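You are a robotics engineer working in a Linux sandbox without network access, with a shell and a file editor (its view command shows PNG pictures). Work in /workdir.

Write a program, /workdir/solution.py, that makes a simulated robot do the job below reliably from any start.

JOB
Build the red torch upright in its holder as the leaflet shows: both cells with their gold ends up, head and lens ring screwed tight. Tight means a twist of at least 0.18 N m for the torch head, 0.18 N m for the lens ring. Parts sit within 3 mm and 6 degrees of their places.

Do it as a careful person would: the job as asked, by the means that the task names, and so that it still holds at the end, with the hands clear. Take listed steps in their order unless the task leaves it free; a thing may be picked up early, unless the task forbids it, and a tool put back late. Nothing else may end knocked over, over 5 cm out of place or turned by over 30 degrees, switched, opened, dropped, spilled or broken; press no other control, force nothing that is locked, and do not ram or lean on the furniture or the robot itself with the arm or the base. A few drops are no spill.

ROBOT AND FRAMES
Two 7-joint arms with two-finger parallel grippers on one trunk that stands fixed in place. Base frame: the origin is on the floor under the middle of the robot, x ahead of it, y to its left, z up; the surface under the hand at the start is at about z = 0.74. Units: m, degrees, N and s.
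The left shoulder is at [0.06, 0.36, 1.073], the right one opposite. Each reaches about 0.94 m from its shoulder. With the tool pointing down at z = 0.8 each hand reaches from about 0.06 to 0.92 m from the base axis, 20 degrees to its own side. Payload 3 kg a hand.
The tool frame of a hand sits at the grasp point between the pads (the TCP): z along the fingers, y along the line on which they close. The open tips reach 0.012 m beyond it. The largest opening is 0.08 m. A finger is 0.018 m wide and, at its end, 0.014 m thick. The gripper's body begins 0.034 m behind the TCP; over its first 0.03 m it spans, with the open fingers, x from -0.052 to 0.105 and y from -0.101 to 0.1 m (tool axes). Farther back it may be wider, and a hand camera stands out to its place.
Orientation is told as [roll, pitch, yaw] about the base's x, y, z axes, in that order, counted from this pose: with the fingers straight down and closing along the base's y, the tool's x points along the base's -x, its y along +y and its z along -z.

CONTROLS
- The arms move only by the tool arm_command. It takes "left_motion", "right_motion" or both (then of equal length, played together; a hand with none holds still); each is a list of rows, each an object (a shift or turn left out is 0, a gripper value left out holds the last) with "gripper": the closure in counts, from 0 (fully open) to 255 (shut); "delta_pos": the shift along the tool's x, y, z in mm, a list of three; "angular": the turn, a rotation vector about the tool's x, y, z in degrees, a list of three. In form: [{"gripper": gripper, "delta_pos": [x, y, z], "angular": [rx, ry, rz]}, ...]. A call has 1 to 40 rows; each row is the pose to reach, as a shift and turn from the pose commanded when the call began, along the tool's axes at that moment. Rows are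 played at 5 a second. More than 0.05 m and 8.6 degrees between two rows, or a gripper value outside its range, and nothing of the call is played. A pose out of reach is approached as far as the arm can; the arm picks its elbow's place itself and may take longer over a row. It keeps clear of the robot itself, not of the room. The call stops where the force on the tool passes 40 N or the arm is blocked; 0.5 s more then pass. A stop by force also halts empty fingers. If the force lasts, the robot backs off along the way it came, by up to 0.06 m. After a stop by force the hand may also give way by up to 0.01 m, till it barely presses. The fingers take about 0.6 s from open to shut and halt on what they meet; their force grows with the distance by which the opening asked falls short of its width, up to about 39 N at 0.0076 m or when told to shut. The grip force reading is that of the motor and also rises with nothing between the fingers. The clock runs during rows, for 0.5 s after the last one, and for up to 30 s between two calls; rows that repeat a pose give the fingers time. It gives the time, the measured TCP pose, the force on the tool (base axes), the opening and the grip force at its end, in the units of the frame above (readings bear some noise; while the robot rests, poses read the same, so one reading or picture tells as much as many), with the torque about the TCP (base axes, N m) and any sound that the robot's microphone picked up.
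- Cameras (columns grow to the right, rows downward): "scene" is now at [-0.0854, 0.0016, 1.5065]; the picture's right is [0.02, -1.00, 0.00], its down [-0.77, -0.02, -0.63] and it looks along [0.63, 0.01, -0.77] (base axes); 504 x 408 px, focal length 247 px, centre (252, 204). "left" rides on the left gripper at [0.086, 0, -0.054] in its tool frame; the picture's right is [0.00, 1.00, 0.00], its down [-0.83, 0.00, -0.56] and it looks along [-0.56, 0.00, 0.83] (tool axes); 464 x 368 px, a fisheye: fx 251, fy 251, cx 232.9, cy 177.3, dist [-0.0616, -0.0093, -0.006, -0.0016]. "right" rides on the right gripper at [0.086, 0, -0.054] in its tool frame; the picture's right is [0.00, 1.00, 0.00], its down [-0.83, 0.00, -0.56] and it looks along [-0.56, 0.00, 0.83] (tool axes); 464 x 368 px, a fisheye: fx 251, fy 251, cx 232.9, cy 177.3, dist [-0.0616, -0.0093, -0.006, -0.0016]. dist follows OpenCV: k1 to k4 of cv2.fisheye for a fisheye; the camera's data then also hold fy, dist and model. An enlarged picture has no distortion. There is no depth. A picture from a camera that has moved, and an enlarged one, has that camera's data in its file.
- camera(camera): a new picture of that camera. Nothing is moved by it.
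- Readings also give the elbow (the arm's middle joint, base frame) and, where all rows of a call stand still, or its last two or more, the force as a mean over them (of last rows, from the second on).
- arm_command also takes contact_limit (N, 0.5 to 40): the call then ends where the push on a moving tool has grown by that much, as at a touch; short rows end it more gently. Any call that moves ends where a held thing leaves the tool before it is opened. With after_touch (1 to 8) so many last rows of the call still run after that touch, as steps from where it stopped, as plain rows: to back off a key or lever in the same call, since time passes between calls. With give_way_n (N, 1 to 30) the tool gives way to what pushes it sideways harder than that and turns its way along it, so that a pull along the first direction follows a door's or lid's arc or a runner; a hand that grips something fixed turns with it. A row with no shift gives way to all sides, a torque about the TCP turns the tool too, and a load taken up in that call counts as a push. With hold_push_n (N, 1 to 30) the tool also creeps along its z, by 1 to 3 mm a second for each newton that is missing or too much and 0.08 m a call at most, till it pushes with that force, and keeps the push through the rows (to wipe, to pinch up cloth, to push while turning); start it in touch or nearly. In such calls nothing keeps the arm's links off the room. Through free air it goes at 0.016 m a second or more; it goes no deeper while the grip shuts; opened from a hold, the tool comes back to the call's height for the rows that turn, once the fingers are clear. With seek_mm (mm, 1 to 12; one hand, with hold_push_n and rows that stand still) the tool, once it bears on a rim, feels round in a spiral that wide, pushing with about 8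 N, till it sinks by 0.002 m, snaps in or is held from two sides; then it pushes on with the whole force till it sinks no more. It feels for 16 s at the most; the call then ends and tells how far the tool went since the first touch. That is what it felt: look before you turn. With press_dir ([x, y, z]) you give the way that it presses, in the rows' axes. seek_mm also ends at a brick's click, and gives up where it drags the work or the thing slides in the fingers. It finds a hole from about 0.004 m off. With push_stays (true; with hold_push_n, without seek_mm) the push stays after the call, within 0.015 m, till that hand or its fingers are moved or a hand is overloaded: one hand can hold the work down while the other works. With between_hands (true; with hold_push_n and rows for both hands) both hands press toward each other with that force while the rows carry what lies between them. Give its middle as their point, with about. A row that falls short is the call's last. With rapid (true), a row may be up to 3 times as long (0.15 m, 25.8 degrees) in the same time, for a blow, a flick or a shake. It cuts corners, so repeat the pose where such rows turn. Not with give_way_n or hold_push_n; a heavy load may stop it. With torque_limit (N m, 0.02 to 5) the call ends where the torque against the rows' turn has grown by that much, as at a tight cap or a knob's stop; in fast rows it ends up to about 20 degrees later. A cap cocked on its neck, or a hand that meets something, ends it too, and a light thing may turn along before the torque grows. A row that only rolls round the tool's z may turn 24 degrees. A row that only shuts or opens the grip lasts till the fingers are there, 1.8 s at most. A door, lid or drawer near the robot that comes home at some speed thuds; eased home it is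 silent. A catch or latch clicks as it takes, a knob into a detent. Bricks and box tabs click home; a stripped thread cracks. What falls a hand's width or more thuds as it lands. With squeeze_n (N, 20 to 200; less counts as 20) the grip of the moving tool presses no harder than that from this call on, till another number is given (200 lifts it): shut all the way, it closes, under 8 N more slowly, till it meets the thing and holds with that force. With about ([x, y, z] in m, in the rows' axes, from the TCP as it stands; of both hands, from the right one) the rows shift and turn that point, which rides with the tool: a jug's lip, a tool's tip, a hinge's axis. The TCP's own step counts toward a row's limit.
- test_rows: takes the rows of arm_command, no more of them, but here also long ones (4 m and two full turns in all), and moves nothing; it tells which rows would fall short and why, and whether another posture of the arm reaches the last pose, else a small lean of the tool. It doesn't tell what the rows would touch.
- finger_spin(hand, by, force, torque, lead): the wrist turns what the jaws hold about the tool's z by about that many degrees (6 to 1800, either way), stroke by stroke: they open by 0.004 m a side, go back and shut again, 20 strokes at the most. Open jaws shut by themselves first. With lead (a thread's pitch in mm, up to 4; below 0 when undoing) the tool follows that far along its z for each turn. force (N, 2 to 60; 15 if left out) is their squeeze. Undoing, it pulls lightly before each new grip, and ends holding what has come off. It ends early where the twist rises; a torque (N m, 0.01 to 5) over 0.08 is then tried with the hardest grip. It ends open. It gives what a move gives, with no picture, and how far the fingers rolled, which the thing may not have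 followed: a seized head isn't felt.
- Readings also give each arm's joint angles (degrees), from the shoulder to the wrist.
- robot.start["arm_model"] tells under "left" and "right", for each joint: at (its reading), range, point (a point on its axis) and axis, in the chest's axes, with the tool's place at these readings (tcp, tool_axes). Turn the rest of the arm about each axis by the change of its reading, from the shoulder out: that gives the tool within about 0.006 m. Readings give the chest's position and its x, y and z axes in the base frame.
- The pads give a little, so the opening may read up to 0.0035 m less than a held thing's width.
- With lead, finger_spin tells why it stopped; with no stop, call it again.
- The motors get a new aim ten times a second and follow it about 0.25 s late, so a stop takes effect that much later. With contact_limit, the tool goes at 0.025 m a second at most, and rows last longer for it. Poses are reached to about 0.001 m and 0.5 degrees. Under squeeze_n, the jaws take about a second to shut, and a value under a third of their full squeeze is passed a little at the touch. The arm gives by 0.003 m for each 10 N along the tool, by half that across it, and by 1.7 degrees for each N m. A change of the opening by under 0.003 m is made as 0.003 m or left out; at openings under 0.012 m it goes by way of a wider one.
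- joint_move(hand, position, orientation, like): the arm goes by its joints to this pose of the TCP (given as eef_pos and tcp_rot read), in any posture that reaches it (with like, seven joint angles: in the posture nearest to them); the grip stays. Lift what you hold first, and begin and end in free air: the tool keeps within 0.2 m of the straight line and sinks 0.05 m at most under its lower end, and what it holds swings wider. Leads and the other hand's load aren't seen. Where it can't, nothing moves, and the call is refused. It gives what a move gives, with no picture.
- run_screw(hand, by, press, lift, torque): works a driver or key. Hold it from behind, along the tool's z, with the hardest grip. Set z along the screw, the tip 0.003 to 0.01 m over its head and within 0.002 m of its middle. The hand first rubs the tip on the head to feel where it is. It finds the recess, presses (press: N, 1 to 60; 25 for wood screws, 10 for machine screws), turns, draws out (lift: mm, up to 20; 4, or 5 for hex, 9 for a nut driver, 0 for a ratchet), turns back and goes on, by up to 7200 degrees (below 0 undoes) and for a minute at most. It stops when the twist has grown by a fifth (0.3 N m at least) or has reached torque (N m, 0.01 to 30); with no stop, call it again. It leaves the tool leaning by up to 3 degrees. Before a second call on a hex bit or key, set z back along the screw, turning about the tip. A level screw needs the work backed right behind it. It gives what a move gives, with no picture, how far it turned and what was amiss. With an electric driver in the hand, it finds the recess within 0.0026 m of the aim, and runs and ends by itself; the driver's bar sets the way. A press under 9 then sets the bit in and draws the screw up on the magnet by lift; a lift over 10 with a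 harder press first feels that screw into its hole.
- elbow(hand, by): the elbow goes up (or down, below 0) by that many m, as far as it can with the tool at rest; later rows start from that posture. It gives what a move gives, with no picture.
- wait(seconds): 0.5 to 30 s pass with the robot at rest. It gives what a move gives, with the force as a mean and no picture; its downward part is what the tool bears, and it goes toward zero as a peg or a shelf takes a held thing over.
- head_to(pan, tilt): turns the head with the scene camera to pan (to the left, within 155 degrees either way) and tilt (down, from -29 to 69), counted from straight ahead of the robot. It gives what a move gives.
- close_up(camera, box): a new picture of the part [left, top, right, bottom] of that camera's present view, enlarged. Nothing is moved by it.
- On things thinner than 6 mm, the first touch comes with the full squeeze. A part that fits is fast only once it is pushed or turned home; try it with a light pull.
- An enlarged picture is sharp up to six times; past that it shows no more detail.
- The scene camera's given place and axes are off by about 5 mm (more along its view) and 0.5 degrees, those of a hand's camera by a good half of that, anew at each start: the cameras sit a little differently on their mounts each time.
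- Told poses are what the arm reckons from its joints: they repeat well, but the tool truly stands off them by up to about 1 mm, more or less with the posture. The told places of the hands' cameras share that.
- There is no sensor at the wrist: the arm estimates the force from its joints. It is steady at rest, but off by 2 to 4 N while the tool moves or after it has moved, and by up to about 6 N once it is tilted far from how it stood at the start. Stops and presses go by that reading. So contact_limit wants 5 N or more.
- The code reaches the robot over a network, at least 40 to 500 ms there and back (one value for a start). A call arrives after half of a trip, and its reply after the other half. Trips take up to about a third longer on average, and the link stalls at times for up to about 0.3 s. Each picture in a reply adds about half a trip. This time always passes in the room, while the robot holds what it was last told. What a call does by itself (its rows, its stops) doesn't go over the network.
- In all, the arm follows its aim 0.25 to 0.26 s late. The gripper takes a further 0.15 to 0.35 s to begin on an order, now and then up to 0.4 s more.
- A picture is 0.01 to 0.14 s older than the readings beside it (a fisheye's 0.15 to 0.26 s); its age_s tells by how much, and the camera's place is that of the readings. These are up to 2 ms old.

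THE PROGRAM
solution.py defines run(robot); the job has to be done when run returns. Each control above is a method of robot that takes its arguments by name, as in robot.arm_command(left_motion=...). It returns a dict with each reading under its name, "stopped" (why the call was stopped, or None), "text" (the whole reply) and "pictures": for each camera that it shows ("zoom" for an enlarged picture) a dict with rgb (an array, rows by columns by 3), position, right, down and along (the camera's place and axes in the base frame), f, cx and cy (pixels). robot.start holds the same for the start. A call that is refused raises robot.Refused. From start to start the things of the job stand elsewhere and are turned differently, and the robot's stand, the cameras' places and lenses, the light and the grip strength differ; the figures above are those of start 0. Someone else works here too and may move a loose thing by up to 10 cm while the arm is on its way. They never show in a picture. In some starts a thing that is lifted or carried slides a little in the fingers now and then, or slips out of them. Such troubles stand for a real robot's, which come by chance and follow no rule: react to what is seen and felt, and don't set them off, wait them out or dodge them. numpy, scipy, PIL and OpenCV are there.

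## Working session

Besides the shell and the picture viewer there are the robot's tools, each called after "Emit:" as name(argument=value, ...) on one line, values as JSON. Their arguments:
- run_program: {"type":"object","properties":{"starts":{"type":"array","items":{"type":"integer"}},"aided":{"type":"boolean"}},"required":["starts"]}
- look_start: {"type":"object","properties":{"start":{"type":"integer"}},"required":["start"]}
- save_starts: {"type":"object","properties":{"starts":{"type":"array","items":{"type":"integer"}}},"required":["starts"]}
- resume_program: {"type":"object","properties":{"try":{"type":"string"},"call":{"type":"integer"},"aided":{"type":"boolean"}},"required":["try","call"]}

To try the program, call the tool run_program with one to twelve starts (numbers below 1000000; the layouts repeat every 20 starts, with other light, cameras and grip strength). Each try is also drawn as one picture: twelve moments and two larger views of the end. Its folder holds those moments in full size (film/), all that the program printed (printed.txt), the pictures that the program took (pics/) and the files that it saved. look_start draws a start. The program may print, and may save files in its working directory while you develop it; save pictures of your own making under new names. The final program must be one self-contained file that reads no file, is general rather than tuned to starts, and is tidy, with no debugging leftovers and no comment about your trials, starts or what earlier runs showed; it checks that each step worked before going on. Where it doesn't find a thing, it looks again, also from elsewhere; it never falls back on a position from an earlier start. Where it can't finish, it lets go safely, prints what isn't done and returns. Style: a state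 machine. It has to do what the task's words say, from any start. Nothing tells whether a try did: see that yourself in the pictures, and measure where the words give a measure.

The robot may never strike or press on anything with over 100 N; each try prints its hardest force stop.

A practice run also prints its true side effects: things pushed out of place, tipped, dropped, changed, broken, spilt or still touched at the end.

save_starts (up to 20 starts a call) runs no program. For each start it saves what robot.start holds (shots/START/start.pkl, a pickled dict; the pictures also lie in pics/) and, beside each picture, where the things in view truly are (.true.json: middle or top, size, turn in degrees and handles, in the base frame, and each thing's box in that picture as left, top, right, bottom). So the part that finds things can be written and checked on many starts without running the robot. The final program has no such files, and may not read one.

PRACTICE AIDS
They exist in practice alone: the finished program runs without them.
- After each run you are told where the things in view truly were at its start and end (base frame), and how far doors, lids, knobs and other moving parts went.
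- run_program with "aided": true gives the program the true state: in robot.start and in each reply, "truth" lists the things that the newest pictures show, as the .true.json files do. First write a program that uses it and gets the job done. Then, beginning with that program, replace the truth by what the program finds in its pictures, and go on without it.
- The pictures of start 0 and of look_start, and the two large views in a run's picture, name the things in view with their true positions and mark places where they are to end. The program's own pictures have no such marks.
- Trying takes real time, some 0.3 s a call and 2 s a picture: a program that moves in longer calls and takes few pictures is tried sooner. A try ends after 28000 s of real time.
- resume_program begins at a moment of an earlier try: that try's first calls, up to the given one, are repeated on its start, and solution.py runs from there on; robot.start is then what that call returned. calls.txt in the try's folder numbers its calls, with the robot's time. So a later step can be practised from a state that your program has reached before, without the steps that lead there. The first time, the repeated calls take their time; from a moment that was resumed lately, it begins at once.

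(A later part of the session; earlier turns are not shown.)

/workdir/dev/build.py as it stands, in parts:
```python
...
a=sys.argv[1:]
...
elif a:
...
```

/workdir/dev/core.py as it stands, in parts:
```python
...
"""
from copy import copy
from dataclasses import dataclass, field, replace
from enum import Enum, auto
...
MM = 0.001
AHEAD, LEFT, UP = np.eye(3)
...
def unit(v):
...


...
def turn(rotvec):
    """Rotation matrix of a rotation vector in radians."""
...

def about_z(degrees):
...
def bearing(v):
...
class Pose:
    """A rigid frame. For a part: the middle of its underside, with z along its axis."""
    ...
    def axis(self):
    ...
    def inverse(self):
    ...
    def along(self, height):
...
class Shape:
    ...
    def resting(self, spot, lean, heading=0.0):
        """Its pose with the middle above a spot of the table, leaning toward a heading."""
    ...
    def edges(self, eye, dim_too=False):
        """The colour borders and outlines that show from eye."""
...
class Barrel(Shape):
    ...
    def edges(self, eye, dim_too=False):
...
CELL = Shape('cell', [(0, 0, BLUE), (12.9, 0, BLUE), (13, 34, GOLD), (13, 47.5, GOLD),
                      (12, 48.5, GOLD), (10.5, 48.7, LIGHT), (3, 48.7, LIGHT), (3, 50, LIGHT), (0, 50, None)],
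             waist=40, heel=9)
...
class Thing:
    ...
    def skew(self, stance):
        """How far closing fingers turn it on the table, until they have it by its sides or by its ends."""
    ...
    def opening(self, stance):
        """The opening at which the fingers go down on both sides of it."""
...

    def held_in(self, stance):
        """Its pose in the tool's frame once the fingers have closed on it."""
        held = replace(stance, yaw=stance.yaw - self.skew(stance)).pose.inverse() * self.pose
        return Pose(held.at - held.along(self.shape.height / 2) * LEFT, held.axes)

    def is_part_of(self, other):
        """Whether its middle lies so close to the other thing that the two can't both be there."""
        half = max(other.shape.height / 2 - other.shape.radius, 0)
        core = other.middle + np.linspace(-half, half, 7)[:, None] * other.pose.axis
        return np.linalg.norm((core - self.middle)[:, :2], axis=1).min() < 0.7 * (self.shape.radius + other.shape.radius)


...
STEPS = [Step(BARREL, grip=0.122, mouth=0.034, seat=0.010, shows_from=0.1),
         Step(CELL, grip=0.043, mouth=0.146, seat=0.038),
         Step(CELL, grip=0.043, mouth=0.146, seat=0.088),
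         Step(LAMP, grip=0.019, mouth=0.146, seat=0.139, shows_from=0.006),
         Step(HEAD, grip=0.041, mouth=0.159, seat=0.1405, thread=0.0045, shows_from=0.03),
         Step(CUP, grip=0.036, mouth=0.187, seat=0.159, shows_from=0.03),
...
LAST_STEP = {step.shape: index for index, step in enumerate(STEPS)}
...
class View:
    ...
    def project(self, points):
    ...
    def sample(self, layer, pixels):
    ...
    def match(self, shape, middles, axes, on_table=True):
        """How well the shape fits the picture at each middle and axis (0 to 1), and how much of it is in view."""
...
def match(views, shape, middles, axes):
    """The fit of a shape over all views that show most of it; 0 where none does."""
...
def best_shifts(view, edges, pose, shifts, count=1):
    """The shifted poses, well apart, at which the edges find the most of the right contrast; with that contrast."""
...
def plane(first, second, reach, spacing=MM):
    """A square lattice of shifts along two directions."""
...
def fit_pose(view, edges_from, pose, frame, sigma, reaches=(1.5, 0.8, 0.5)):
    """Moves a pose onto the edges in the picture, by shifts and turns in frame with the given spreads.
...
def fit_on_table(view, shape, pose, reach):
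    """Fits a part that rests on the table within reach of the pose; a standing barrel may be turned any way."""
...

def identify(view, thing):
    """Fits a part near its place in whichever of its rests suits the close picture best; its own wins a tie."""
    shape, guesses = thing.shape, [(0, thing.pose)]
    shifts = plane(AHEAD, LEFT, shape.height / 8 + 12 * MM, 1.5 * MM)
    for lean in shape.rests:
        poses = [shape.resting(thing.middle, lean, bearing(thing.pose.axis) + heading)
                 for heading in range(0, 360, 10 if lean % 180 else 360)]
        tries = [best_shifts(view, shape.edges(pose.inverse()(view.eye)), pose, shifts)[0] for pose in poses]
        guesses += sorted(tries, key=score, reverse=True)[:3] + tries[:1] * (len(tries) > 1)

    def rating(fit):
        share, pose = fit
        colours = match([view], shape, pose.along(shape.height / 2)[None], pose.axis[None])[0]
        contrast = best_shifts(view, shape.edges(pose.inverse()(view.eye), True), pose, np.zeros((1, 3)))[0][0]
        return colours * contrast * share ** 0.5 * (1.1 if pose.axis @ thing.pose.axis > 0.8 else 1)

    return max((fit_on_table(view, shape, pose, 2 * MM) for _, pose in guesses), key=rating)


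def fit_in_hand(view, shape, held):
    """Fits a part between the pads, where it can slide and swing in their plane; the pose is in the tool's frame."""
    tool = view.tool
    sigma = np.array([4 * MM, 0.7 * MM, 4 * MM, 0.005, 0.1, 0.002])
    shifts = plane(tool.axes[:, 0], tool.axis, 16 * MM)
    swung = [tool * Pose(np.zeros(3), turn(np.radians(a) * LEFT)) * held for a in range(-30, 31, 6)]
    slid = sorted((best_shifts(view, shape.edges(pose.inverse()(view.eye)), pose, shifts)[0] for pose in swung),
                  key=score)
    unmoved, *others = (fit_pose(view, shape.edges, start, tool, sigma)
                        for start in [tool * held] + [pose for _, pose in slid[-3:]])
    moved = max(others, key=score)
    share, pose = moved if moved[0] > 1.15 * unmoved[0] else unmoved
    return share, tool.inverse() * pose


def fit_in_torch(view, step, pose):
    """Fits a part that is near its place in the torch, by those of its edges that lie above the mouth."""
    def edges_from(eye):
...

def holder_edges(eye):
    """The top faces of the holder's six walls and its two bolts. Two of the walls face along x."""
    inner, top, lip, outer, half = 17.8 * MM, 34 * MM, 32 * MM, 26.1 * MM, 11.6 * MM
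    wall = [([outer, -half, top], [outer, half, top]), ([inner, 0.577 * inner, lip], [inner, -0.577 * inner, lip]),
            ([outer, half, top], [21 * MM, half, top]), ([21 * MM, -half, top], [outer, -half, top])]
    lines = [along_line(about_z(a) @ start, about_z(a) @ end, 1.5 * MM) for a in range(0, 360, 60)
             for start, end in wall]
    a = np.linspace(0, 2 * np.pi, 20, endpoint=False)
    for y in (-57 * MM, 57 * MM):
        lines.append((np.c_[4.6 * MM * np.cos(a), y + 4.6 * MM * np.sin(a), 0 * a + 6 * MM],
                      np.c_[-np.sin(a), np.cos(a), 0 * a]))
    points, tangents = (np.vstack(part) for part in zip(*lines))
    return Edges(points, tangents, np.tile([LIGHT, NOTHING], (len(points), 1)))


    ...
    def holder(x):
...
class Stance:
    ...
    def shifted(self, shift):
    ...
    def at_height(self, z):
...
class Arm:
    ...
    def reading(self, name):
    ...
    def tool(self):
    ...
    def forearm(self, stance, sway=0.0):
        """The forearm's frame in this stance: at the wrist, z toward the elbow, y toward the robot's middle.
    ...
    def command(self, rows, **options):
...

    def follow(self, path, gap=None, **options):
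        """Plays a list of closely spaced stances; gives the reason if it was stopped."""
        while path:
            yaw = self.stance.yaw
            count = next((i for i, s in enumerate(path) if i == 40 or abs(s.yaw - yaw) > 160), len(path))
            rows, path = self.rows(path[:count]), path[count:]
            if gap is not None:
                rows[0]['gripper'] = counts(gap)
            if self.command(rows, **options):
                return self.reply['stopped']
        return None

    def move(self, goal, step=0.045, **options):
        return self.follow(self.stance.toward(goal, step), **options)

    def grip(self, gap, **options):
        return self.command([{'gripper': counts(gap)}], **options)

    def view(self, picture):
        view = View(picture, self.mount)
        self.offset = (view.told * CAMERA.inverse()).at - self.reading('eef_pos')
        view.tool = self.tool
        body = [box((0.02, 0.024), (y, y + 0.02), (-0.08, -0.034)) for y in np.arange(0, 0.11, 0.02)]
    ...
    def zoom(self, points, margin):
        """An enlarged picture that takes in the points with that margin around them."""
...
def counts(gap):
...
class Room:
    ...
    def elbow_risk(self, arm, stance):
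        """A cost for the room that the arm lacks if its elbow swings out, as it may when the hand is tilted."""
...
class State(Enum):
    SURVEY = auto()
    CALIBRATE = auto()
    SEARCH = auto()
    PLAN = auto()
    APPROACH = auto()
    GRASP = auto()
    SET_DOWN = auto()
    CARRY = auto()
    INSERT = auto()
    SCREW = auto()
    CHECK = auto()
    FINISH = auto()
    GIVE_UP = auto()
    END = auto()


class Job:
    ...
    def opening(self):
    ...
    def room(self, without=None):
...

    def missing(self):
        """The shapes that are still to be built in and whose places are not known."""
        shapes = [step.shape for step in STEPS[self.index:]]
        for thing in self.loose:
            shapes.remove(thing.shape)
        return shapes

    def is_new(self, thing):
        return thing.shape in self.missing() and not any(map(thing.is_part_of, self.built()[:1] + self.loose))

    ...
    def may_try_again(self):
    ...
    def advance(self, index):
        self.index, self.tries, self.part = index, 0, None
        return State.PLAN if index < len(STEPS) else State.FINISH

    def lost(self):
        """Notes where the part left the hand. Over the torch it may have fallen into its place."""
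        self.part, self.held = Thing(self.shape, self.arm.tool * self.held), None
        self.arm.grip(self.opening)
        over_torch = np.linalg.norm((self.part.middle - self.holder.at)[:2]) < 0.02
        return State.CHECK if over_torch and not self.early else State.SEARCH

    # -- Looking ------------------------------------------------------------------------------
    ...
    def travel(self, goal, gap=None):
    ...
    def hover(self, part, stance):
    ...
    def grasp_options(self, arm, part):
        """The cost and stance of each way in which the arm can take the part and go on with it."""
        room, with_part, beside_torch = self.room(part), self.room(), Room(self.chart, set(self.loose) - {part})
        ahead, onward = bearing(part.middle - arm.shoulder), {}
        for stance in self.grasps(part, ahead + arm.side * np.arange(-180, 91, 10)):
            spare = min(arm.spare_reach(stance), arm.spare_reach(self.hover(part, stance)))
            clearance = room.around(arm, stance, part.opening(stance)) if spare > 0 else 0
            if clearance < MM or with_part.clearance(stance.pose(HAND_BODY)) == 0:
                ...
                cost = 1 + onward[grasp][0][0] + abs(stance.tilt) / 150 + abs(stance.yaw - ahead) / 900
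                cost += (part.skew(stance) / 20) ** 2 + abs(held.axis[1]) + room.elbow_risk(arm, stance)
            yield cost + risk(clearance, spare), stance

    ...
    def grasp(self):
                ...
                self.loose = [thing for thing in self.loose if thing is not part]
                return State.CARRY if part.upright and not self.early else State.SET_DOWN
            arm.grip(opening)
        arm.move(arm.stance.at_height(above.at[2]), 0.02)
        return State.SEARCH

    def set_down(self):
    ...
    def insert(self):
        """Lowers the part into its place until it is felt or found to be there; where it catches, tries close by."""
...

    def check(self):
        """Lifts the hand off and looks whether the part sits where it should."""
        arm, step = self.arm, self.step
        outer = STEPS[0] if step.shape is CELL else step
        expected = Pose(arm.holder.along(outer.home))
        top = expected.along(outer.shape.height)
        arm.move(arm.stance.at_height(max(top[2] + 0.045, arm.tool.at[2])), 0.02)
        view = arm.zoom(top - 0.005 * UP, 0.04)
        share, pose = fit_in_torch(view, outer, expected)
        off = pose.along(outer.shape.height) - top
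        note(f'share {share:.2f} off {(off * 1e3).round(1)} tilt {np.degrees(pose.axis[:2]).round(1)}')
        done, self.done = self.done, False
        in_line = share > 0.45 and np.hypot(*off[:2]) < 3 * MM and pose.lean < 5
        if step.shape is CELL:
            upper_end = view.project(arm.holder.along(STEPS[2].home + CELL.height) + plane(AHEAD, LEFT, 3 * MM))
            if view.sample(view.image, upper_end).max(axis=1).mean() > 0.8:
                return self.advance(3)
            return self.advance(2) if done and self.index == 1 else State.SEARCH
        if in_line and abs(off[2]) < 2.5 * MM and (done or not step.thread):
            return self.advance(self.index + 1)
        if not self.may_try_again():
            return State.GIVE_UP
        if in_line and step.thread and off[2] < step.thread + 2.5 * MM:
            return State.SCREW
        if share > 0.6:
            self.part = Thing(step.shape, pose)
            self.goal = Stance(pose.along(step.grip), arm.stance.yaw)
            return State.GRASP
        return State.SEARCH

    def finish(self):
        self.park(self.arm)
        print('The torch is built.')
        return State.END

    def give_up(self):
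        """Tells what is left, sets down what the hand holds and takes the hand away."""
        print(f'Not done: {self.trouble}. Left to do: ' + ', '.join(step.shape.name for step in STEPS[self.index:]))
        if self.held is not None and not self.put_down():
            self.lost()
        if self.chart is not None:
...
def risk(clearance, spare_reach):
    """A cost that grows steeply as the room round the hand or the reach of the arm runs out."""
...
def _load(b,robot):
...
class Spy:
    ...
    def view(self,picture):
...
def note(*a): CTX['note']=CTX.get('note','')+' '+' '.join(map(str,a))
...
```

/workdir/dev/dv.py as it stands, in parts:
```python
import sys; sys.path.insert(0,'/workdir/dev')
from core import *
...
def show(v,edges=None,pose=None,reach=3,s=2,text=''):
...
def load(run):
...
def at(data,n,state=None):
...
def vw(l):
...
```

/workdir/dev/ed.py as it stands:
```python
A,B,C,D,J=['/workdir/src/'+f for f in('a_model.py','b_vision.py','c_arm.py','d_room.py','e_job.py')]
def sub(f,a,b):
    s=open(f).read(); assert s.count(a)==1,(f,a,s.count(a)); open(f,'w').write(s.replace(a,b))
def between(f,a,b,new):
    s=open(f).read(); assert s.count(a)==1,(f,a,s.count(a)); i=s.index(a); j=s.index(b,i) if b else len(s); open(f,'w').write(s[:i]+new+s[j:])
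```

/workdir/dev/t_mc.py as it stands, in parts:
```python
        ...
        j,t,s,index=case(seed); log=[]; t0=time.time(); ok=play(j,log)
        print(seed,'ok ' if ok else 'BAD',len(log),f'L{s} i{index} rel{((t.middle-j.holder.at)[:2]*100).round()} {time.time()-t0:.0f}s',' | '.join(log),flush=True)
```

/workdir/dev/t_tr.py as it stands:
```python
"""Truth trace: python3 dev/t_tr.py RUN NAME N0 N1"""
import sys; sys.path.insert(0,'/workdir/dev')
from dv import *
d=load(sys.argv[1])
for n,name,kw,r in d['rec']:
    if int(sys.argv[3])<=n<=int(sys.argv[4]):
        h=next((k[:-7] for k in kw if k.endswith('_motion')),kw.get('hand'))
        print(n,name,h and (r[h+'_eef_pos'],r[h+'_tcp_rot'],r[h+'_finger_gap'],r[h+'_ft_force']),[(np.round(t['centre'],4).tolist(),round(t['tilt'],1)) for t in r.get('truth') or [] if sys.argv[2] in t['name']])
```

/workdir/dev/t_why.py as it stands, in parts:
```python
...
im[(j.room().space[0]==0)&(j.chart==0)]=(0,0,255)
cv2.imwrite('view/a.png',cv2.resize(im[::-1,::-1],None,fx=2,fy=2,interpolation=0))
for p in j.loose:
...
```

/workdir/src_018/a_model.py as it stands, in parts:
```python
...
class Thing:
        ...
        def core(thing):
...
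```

```bash
cd /workdir && cat > dev/t_id2.py <<'E'
import sys; sys.path.insert(0,'/workdir/dev')
from dv import *
cv2.setNumThreads(1)
for c in pickle.load(open(sys.argv[1],'rb')):
    v=vw(c['l']); th=core._load(c['thing'],None); t0=time.time()
    share,pose=identify(v,th); sh=th.shape; m=pose.along(sh.height/2)
    col=match([v],sh,m[None],pose.axis[None])[0]
    con=best_shifts(v,sh.edges(pose.inverse()(v.eye),True),pose,np.zeros((1,3)))[0][0]
    ts=[t for t in c['truth'] or [] if sh.name in t['name']]
    t=min(ts,key=lambda t:np.linalg.norm(t['centre']-m),default=None); e=np.linalg.norm(t['centre']-m)*1e3 if t else 999
    print('TRUE ' if e<15 else 'ghost',sh.name[:4],f"share {share:.2f} col {col:.2f} con {con:.2f} lean {pose.lean}/{t and round(t['tilt'])} err {e:.0f}",c['run'],c['n'],f'{time.time()-t0:.0f}s',flush=True)
E
export OMP_NUM_THREADS=1 OPENBLAS_NUM_THREADS=1; python3 dev/t_id2.py dev/ident1.pkl > /tmp/i1.txt & python3 dev/t_id2.py dev/ident2.pkl > /tmp/i2.txt; wait; cat /tmp/i?.txt | grep ghost | sort -k4 -r | head -14; cat /tmp/i?.txt | grep TRUE | sort -k4 | head -12;  cat /tmp/i?.txt | grep TRUE | sort -k6 | head -8
```

```text
ghost lens share 0.86 col 0.94 con 0.95 lean 180/None err 999 024_start10 164 1s
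ghost lens share 0.71 col 0.66 con 0.82 lean 180/None err 999 024_start10 191 1s
ghost cell share 0.65 col 0.18 con 0.67 lean 173/0 err 112 024_start9 76 2s
ghost cell share 0.55 col 0.38 con 0.55 lean 170/0 err 57 024_start1 101 1s
ghost cell share 0.53 col 0.21 con 0.66 lean 169/0 err 58 024_start8 103 2s
ghost barr share 0.51 col 0.20 con 0.44 lean 96/10 err 91 024_start2 78 4s
ghost cell share 0.50 col 0.41 con 0.40 lean 169/0 err 60 024_start8 85 2s
ghost cell share 0.50 col 0.34 con 0.53 lean 171/0 err 56 024_start1 100 2s
ghost barr share 0.50 col 0.22 con 0.46 lean 95/11 err 93 024_start2 104 4s
ghost barr share 0.46 col 0.33 con 0.45 lean 92/10 err 93 024_start2 73 4s
ghost barr share 0.45 col 0.25 con 0.43 lean 88/10 err 98 024_start5 68 4s
ghost barr share 0.45 col 0.19 con 0.32 lean 98/10 err 99 024_start5 60 4s
ghost barr share 0.42 col 0.22 con 0.38 lean 93/15 err 102 024_start0 69 4s
ghost barr share 0.40 col 0.27 con 0.42 lean 87/11 err 98 024_start2 100 4s
TRUE  head share 0.26 col 0.46 con 0.43 lean 180/171 err 4 024_start13 219 2s
TRUE  head share 0.30 col 0.82 con 0.48 lean 180/171 err 6 024_start13 237 2s
TRUE  head share 0.36 col 0.52 con 0.52 lean 180/171 err 4 024_start13 215 2s
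TRUE  head share 0.37 col 0.63 con 0.48 lean 180/171 err 4 024_start13 224 2s
TRUE  head share 0.51 col 0.79 con 0.71 lean 180/180 err 4 022_start31 199 2s
TRUE  barr share 0.55 col 0.32 con 0.61 lean 0/0 err 2 022_start25 93 4s
TRUE  head share 0.56 col 0.77 con 0.58 lean 180/180 err 1 022_start29 146 2s
TRUE  lens share 0.57 col 0.69 con 0.61 lean 0/0 err 1 024_start4 153 1s
TRUE  barr share 0.59 col 0.57 con 0.64 lean 0/0 err 3 022_start31 84 4s
TRUE  head share 0.63 col 0.62 con 0.75 lean 0/0 err 1 022_start29 184 2s
TRUE  mirr share 0.63 col 0.67 con 0.69 lean 61/59 err 2 022_start30 168 1s
TRUE  head share 0.63 col 0.71 con 0.71 lean 0/0 err 2 022_start27 146 2s
TRUE  cell share 0.90 col 0.30 con 0.87 lean 88/90 err 0 024_start3 87 2s
TRUE  barr share 0.55 col 0.32 con 0.61 lean 0/0 err 2 022_start25 93 4s
TRUE  head share 0.70 col 0.45 con 0.62 lean 81/81 err 3 024_start11 139 2s
TRUE  head share 0.26 col 0.46 con 0.43 lean 180/171 err 4 024_start13 219 2s
TRUE  head share 0.36 col 0.52 con 0.52 lean 180/171 err 4 024_start13 215 2s
TRUE  barr share 0.84 col 0.54 con 0.56 lean 83/80 err 3 022_start21 65 4s
TRUE  cell share 1.00 col 0.55 con 0.97 lean 88/90 err 2 024_start6 140 2s
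TRUE  barr share 0.59 col 0.57 con 0.64 lean 0/0 err 3 022_start31 84 4s
```

```bash
cd /workdir && cat > /tmp/e.py <<'E'
import sys; sys.path.insert(0,'/workdir/dev')
from ed import *
between(B,"def identify(view, thing):","def fit_in_hand",'''def fit_askew(view, shape, poses, edges_from):
    """Fits a part that is propped up or caught at a slant, from those of the poses that suit the picture best."""
    shifts = plane(AHEAD, LEFT, 12 * MM, 1.5 * MM)
    starts = sorted((best_shifts(view, edges_from(pose.inverse()(view.eye)), pose, shifts)[0] for pose in poses),
                    key=score)
    sigma = np.array([3 * MM, 3 * MM, 2 * MM, 0.08, 0.08, 0.2])
    return max((fit_pose(view, edges_from, pose, Pose(pose.along(shape.height / 2)), sigma, (2.5, 1.5, 0.8, 0.5))
                for _, pose in starts[-4:]), key=score)


def identify(view, thing):
    """Fits a part near its place in whichever of its rests suits the close picture best; its own wins a tie.

    If none suits well, the part may lie on the edge of something. Wrong colours count against the share.
    """
    shape, guesses = thing.shape, [(0, thing.pose)]
    shifts = plane(AHEAD, LEFT, shape.height / 8 + 12 * MM, 1.5 * MM)
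    for lean in shape.rests:
        poses = [shape.resting(thing.middle, lean, bearing(thing.pose.axis) + heading)
                 for heading in range(0, 360, 10 if lean % 180 else 360)]
        tries = [best_shifts(view, shape.edges(pose.inverse()(view.eye)), pose, shifts)[0] for pose in poses]
        guesses += sorted(tries, key=score, reverse=True)[:3] + tries[:1] * (len(tries) > 1)

    def colours(pose):
        return match([view], shape, pose.along(shape.height / 2)[None], pose.axis[None])[0]

    def rating(fit):
        share, pose = fit
        contrast = best_shifts(view, shape.edges(pose.inverse()(view.eye), True), pose, np.zeros((1, 3)))[0][0]
        return colours(pose) * contrast * share ** 0.5 * (1.1 if pose.axis @ thing.pose.axis > 0.8 else 1)

    share, pose = max((fit_on_table(view, shape, pose, 2 * MM) for _, pose in guesses), key=rating)
    if share < 0.55:
        tipped = [shape.resting(pose.along(shape.height / 2), lean, heading) for lean in range(8, 180, 8)
                  for heading in range(0, 360, 15)]
        propped = fit_askew(view, shape, [other for other in tipped if other.axis @ pose.axis > 0.91], shape.edges)
        if propped[0] > 1.25 * share:
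            share, pose = propped
    return share * min(2 * colours(pose), 1) ** 0.5, pose


''')
E
python3 /tmp/e.py; python3 dev/build.py; export OMP_NUM_THREADS=1 OPENBLAS_NUM_THREADS=1; python3 dev/t_id2.py dev/ident1.pkl > /tmp/i1.txt & python3 dev/t_id2.py dev/ident2.pkl > /tmp/i2.txt; wait; cat /tmp/i?.txt | grep ghost | sort -k4 -r | head -9; cat /tmp/i?.txt | grep TRUE | sort -k4 | head -8; grep 024_start13 /tmp/i1.txt
```

```text
ghost lens share 0.86 col 0.94 con 0.95 lean 180/None err 999 024_start10 164 1s
ghost lens share 0.71 col 0.66 con 0.82 lean 180/None err 999 024_start10 191 1s
ghost cell share 0.48 col 0.38 con 0.55 lean 170/0 err 57 024_start1 101 2s
ghost cell share 0.45 col 0.41 con 0.40 lean 169/0 err 60 024_start8 85 2s
ghost cell share 0.39 col 0.18 con 0.67 lean 173/0 err 112 024_start9 76 1s
ghost barr share 0.37 col 0.33 con 0.45 lean 92/10 err 93 024_start2 73 5s
ghost cell share 0.37 col 0.17 con 0.70 lean 174/0 err 56 024_start1 100 2s
ghost cell share 0.34 col 0.21 con 0.66 lean 169/0 err 58 024_start8 103 2s
ghost barr share 0.33 col 0.22 con 0.46 lean 95/11 err 93 024_start2 104 4s
TRUE  barr share 0.44 col 0.32 con 0.61 lean 0/0 err 2 022_start25 93 4s
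TRUE  head share 0.56 col 0.77 con 0.58 lean 180/180 err 1 022_start29 146 2s
TRUE  lens share 0.57 col 0.69 con 0.61 lean 0/0 err 1 024_start4 153 1s
TRUE  barr share 0.59 col 0.57 con 0.64 lean 0/0 err 3 022_start31 84 5s
TRUE  head share 0.59 col 0.63 con 0.70 lean 171/171 err 2 024_start13 215 3s
TRUE  head share 0.63 col 0.62 con 0.75 lean 0/0 err 1 022_start29 184 2s
TRUE  head share 0.63 col 0.65 con 0.75 lean 172/171 err 2 024_start13 219 3s
TRUE  mirr share 0.63 col 0.67 con 0.69 lean 61/59 err 2 022_start30 168 1s
TRUE  cell share 1.00 col 0.99 con 1.00 lean 89/90 err 2 024_start13 72 2s
TRUE  cell share 0.96 col 1.00 con 0.98 lean 90/90 err 1 024_start13 87 2s
TRUE  cell share 0.96 col 0.97 con 0.97 lean 89/90 err 1 024_start13 156 1s
TRUE  head share 0.59 col 0.63 con 0.70 lean 171/171 err 2 024_start13 215 3s
TRUE  head share 0.63 col 0.65 con 0.75 lean 172/171 err 2 024_start13 219 3s
TRUE  lens share 0.64 col 0.82 con 0.80 lean 0/0 err 3 024_start13 223 1s
TRUE  head share 0.80 col 0.57 con 0.81 lean 170/171 err 2 024_start13 224 2s
ghost head share 0.06 col 0.07 con 0.19 lean 93/171 err 70 024_start13 229 2s
ghost head share 0.14 col 0.16 con 0.20 lean 88/171 err 57 024_start13 233 2s
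TRUE  head share 0.72 col 0.60 con 0.76 lean 171/171 err 1 024_start13 237 3s
ghost head share 0.15 col 0.28 con 0.21 lean 78/171 err 45 024_start13 238 2s
```

```bash
cd /workdir && python3 dev/ev2.py 024_start9 22 | cut -c1-200; python3 dev/t_tr.py 024_start9 cell 68 72 | cut -c1-200;  python3 dev/t_tr.py 024_start9 cell 86 94 | cut -c1-260
```

```text
DROP cell OVER [ -2.   0. -15.]
71 131s CHECK->SEARCH  share 0.52 off [ 0.5  0.1 -0.3] tilt [-0.6 -0.3]
stock - [] + ['cell [ 0.55  -0.099  0.765]']
76 135s SEARCH->PLAN  <cell [ 0.576 -0.119  0.765] 170 0.36> <cell [ 0.55  -0.099  0.765] 173 0.65>
truth [('d cell', [0.587, -0.071, 0.904], 19), ('d cell', [0.558, 0.013, 0.765], 0)]
76 135s PLAN->APPROACH cell right at [0.5574 0.0145 0.783 ] yaw 57 tilt 10 clear 20 spare 121
80 150s APPROACH->GRASP  share 0.96 moved 0.7 lean 0
84 158s GRASP->CARRY gap 0.0263 held [-7.6  0.1 42.4] ax [ 9.8 -0. ] share 0.95
109 190s INSERT->SET_DOWN  slide [-0.4  0.3 -0.2] [ 0.5 -0.3  0.1] 0.77 slide [-0.3 -0.   0. ] [ 0.2 -0.   0. ] 0.82 slide [ 1.8 -0.4 -0.4] [-2.3  0.5 -0.4] 0.70 slide [ 2.3 -0.5 -0.4] [-3.   0.6 -0.4
DROP cell OVER [-1. -2. -2.]
[248 440s arm_command] heard: thud p[0.5803, -0.0734, 0.9529]
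251 442s CHECK->SEARCH  share 0.79 off [-0.1 -0.4 -1. ] tilt [-0.4  0. ]
stock - ['head [0.601 0.095 0.766]'] + ['head [0.626 0.163 0.765]', 'cell [0.587 0.141 0.753]']
256 446s SEARCH->PLAN  <head [0.626 0.163 0.765] 0 0.79> <cell [0.587 0.141 0.753] 90 0.88>
truth [('d cell', [0.586, 0.143, 0.753], 90), ('d cell', [0.58, -0.07, 0.803], 0)]
256 446s PLAN->APPROACH cell left at [0.5856 0.1406 0.7605] yaw -147 tilt 20 clear 9 spare 214
260 461s APPROACH->GRASP  share 0.80 moved 1.0 lean 89
264 470s GRASP->SET_DOWN gap 0.0493 held [-2.8 25.   8.5] ax [  0.3 -57.3] share 0.25
268 480s SET_DOWN->PLAN  to [0.523 0.324 0.761] yaw -184 tilt -2 lean 89
268 480s PLAN->APPROACH cell left at [0.5208 0.3391 0.756 ] yaw -95 tilt -10 clear 66 spare 294
272 486s APPROACH->GRASP  share 0.98 moved 1.6 lean 89
276 494s GRASP->SET_DOWN gap 0.0254 held [-39.9   0.4  10.7] ax [56.3 -1.1] share 0.62
68 arm_command ([0.5772, -0.07, 0.9382], [0.0, 0.2, 29.4], 0.0382, [-0.5, -0.4, 1.1]) [([0.587, -0.071, 0.904], 19), ([0.558, 0.013, 0.765], 0)]
69 arm_command ([0.5772, -0.07, 0.9381], [0.0, 0.2, 29.4], 0.0382, [-0.6, -0.4, 1.2]) [([0.587, -0.071, 0.904], 19), ([0.558, 0.013, 0.765], 0)]
70 wait None [([0.587, -0.071, 0.904], 19), ([0.558, 0.013, 0.765], 0)]
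71 close_up None [([0.587, -0.071, 0.904], 19), ([0.558, 0.013, 0.765], 0)]
72 arm_command ([0.5767, -0.0691, 1.0292], [-0.1, 10.0, 29.4], 0.0799, [0.0, 0.0, -0.8]) [([0.587, -0.071, 0.904], 19), ([0.558, 0.013, 0.765], 0)]
86 wait None [([0.591, -0.083, 0.899], 76), ([0.58, -0.071, 0.936], 1)]
87 close_up None [([0.59, -0.081, 0.899], 81), ([0.58, -0.07, 0.937], 1)]
88 arm_command ([0.5804, -0.0694, 0.953], [-0.1, 10.0, 59.0], 0.0263, [-0.6, 1.9, 1.1]) [([0.59, -0.083, 0.899], 74), ([0.581, -0.069, 0.936], 1)]
89 arm_command ([0.5812, -0.07, 0.9527], [-0.6, 10.2, 59.4], 0.0263, [-0.2, 0.8, 19.3]) [([0.592, -0.084, 0.899], 75), ([0.582, -0.07, 0.936], 1)]
90 wait None [([0.592, -0.084, 0.899], 75), ([0.582, -0.07, 0.936], 1)]
91 close_up None [([0.592, -0.084, 0.899], 75), ([0.582, -0.07, 0.936], 1)]
92 arm_command ([0.5807, -0.0704, 0.9527], [0.1, 10.2, 59.4], 0.0261, [-0.4, 1.5, 2.6]) [([0.588, -0.079, 0.899], 81), ([0.581, -0.071, 0.937], 2)]
93 arm_command ([0.5803, -0.0697, 0.9526], [0.0, 10.6, 59.4], 0.0261, [-1.1, 0.7, 19.2]) [([0.588, -0.079, 0.899], 80), ([0.58, -0.071, 0.937], 2)]
94 wait None [([0.588, -0.079, 0.899], 80), ([0.58, -0.071, 0.937], 2)]
```

```bash
cd /workdir && grep -h "CHECK->\(PLAN\|FINISH\)" runs/01[6-9]*/dbg.txt runs/02*/dbg.txt | awk '{print $5}' | sort -n | awk '{a[NR]=$1} END{print NR, a[1],a[2],a[3],a[4],a[5],a[10],a[20],a[int(NR/2)]}'; grep -H "CHECK->\(SEARCH\|GRASP\|SCREW\)" runs/01[6-9]*/dbg.txt runs/02[0-3]*/dbg.txt | cut -c1-140
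```

```text
276   0.54 0.57 0.59 0.69 0.73 0.83
```

```bash
cd /workdir && cat > /tmp/e.py <<'E'
import sys; sys.path.insert(0,'/workdir/dev')
from ed import *
between(A,"    def held_in(self, stance):","    def is_part_of",'''    def held_in(self, stance):
        """Its pose in the tool's frame once the fingers have closed on it, which squares it up and centres it."""
        held = replace(stance, yaw=stance.yaw - self.skew(stance)).pose.inverse() * self.pose
        squared = unit(held.axis * (LEFT if abs(held.axis[1]) > 0.7 else 1 - LEFT))
        axes = turn(np.cross(held.axis, squared)) @ held.axes
        return Pose(held.along(self.shape.height / 2) * (1 - LEFT) - self.shape.height / 2 * axes[:, 2], axes)

''')
sub(B,"def fit_askew(view, shape, poses, edges_from):","def fit_askew(view, shape, poses):")
sub(B,"starts = sorted((best_shifts(view, edges_from(pose.inverse()(view.eye)), pose, shifts)[0] for pose in poses),\n                    key=score)",
      "starts = sorted((best_shifts(view, shape.edges(pose.inverse()(view.eye)), pose, shifts)[0] for pose in poses),\n                    key=score)")
sub(B,"fit_pose(view, edges_from, pose, Pose(pose.along(shape.height / 2)), sigma, (2.5","fit_pose(view, shape.edges, pose, Pose(pose.along(shape.height / 2)), sigma, (2.5")
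sub(B,"> 0.91], shape.edges)","> 0.91])")
sub(B,"def holder_edges(eye):",'''def fit_caught(view, step, holder):
    """Fits a part that has caught in the mouth, upright or at a slant."""
    heights = np.linspace(max(step.seat, step.mouth - 0.02), step.mouth, 3)
    slants = [np.eye(3)] + [about_z(heading) @ turn(np.radians(lean) * LEFT)
                            for lean in (7, 14, 21) for heading in range(0, 360, 20)]
    return fit_askew(view, step.shape, [Pose(holder.along(height), axes) for height in heights for axes in slants])


def holder_edges(eye):''')
between(C,"    def follow(self, path","    def move(",'''    def follow(self, path, gap=None, **options):
        """Plays a list of closely spaced stances, leg by leg; gives the reason if it was stopped."""
        while path:
            start = self.stance
            count = next((i for i, stance in enumerate(path) if i == 40 or abs(stance.yaw - start.yaw) > 160
                          or i > 0 and abs(stance.tilt - start.tilt) > 30), len(path))
            rows, path = self.rows(path[:count]), path[count:]
            if gap is not None:
                rows[0]['gripper'] = counts(gap)
            if self.command(rows, **options):
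                return self.reply['stopped']
            if not options:
                self.raise_elbow()
        return None

    def raise_elbow(self):
        """Brings the elbow back to its highest place if it has wandered off to a side."""
        aside = unit(np.cross(self.forearm(self.stance).at - self.shoulder, UP))
        if abs((self.reading('elbow') - self.shoulder) @ aside) > 0.075:
            self.reply = self.robot.elbow(hand=self.hand, by=0.1)

''')
sub(J,"    CHECK = auto()\n","    CHECK = auto()\n    RETRIEVE = auto()\n")
sub(J,"""        self.index, self.tries, self.part = index, 0, None
""","""        self.index, self.tries, self.part = index, 0, None
        self.loose = [thing for thing in self.loose if LAST_STEP[thing.shape] >= index]
""")
between(J,"    def missing(self):","    def is_new",'''    def missing(self):
        """The shapes that are still to be built in and whose places are not known."""
        needed = Counter(step.shape for step in STEPS[self.index:])
        return list((needed - Counter(thing.shape for thing in self.loose)).elements())

    def on_torch(self, part):
        return np.linalg.norm((part.middle - self.holder.at)[:2]) < 0.035

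''')
sub(A,"from copy import copy\n","from collections import Counter\nfrom copy import copy\n")
sub(J,"""        over_torch = np.linalg.norm((self.part.middle - self.holder.at)[:2]) < 0.02
        return State.CHECK if over_torch and not self.early else State.SEARCH
""","""        return State.CHECK if self.on_torch(self.part) and not self.early else State.SEARCH
""")
sub(J,"cost += (part.skew(stance) / 20) ** 2 + abs(held.axis[1]) + room.elbow_risk(arm, stance)\n            yield cost + risk(clearance, spare), stance",
"cost += (part.skew(stance) / 20) ** 2 + room.elbow_risk(arm, stance)\n            yield cost + abs(stance.pose.axes[:, 1] @ part.pose.axis) + risk(clearance, spare), stance")
sub(J,"""                return State.CARRY if part.upright and not self.early else State.SET_DOWN
""","""                return State.CARRY if part.upright and not (self.early or self.on_torch(part)) else State.SET_DOWN
""")
sub(J,"""        arm.move(arm.stance.at_height(above.at[2]), 0.02)
        return State.SEARCH
""","""        arm.move(arm.stance.at_height(above.at[2]), 0.02)
        return State.CHECK if self.on_torch(part) else State.SEARCH
""")
between(J,"    def check(self):","    def finish",'''    def check(self):
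        """Lifts the hand off and looks whether the part sits where it should; if it isn't seen, from another side."""
        arm, step = self.arm, self.step
        outer = STEPS[0] if step.shape is CELL else step
        expected = Pose(arm.holder.along(outer.home))
        top = expected.along(outer.shape.height)
        above = arm.stance.at_height(max(top[2] + 0.045, arm.tool.at[2]))
        turned = replace(above, yaw=above.yaw + np.copysign(50, bearing(top - arm.shoulder) - above.yaw))
        for stance in (above, turned.shifted(0.015 * UP)):
            arm.move(stance, 0.02)
            view = arm.zoom(top - 0.005 * UP, 0.04)
            share, pose = fit_in_torch(view, outer, expected)
            if share > 0.45:
                break
        off = pose.along(outer.shape.height) - top
        note(f'share {share:.2f} off {(off * 1e3).round(1)} tilt {np.degrees(pose.axis[:2]).round(1)}')
        done, self.done = self.done, False
        in_line = share > 0.45 and np.hypot(*off[:2]) < 3 * MM and pose.lean < 5
        if step.shape is CELL:
            upper_end = view.project(arm.holder.along(STEPS[2].home + CELL.height) + plane(AHEAD, LEFT, 3 * MM))
            if view.sample(view.image, upper_end).max(axis=1).mean() > 0.8:
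                return self.advance(3)
            if done and self.index == 1:
                return self.advance(2)
        elif in_line and abs(off[2]) < 2.5 * MM and (done or not step.thread):
            return self.advance(self.index + 1)
        if not self.may_try_again():
            return State.GIVE_UP
        return State.SCREW if in_line and step.thread and off[2] < step.thread + 2.5 * MM else State.RETRIEVE

    def retrieve(self):
        """Goes for a part that has caught in the mouth. If there is none, it must have fallen off."""
        arm, step = self.arm, self.step
        upright = Thing(step.shape, Pose(arm.holder.along(step.mouth)))
        share, pose = fit_caught(arm.zoom(upright.hull, 0.01 + step.shape.height / 4), step, arm.holder)
        note(f'share {share:.2f} at {(pose.at - arm.holder.at).round(3)} lean {pose.lean}')
        part = Thing(step.shape, pose)
        options = list(self.grasp_options(arm, part)) if share > 0.5 else []
        if not options:
            return State.SEARCH
        self.part, (_, self.goal) = part, min(options, key=score)
        self.loose.append(part)
        self.travel(self.hover(part, self.goal), part.opening(self.goal))
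        self.loose.remove(part)
        return State.GRASP

''')
E
python3 /tmp/e.py; python3 dev/build.py; cat > /tmp/t8.py <<'E'
import sys; sys.path.insert(0,'/workdir/dev')
from dv import *
ims=[]
for run,n in (('024_start0',51),('024_start2',56),('024_start5',52),('024_start9',71),('024_start11',125),('024_start1',79),('024_start13',68),('024_start3',83)):
    d=load(run); l=[l for l in d['log'] if l['n']==n][0]; v=vw(l); step=STEPS[l['index']]; t0=time.time()
    share,pose=fit_caught(v,step,Pose(*l['holder'])); m=pose.along(step.shape.height/2)
    ts=[t for t in l['truth'] if step.shape.name in t['name']]; t=min(ts,key=lambda t:np.linalg.norm(t['centre']-m),default=None)
    print(run,step.shape.name,f'{share:.2f}',m.round(3),pose.lean,t and (np.round(t['centre'],3),t['tilt']),f'{time.time()-t0:.0f}s')
    ims.append(cv2.resize(show(v,step.shape.edges(pose.inverse()(v.eye)),pose,2,1),(400,400)))
cv2.imwrite('view/a.png',np.vstack([np.hstack(ims[:4]),np.hstack(ims[4:])]))
E
python3 /tmp/t8.py
```

```text
024_start0 barrel 0.52 [0.613 0.037 0.833] 13 (array([0.615, 0.034, 0.834]), 15) 4s
024_start2 barrel 0.66 [0.539 0.024 0.833] 11 (array([0.54 , 0.025, 0.833]), 10) 4s
024_start5 barrel 0.65 [ 0.589 -0.025  0.833] 11 (array([ 0.59 , -0.024,  0.833]), 10) 4s
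024_start9 cell 0.91 [ 0.585 -0.069  0.906] 18 (array([ 0.587, -0.071,  0.904]), 19) 2s
024_start11 head 0.08 [ 0.679 -0.059  0.903] 12 (array([0.58 , 0.11 , 0.763]), 81) 3s
024_start1 cell 0.13 [ 0.62  -0.016  0.889] 22 (array([ 0.631, -0.02 ,  0.803]), 0) 2s
024_start13 cell 0.25 [ 0.709 -0.033  0.898] 17 (array([ 0.606, -0.009,  0.753]), 90) 2s
024_start3 cell 0.17 [ 0.61  -0.017  0.891] 9 (array([ 0.629, -0.02 ,  0.803]), 0) 2s
```

View /workdir/view/a.png

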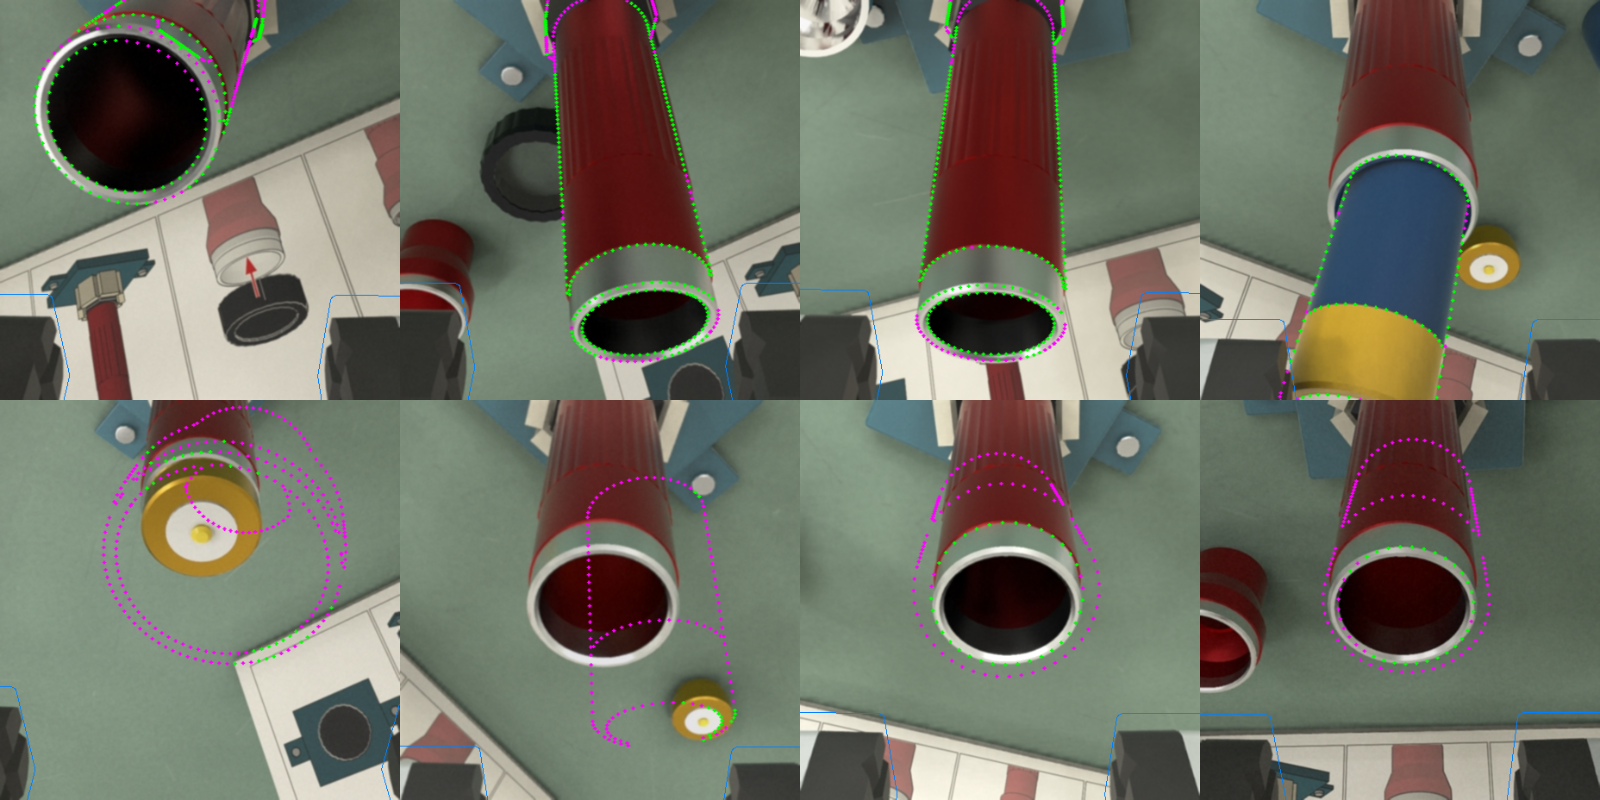

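```bash
cd /workdir && cat > /tmp/e.py <<'E'
import sys; sys.path.insert(0,'/workdir/dev')
from ed import *
sub(J,"if share > 0.5 else []","if share > 0.4 else []")
sub(J,"max(top[2] + 0.045, arm.tool.at[2]))","max(top[2] + 0.045, arm.tool.at[2] + (0 if self.done else 0.025)))")
E
python3 /tmp/e.py; python3 dev/build.py x_over
```

```text
(no output)
```

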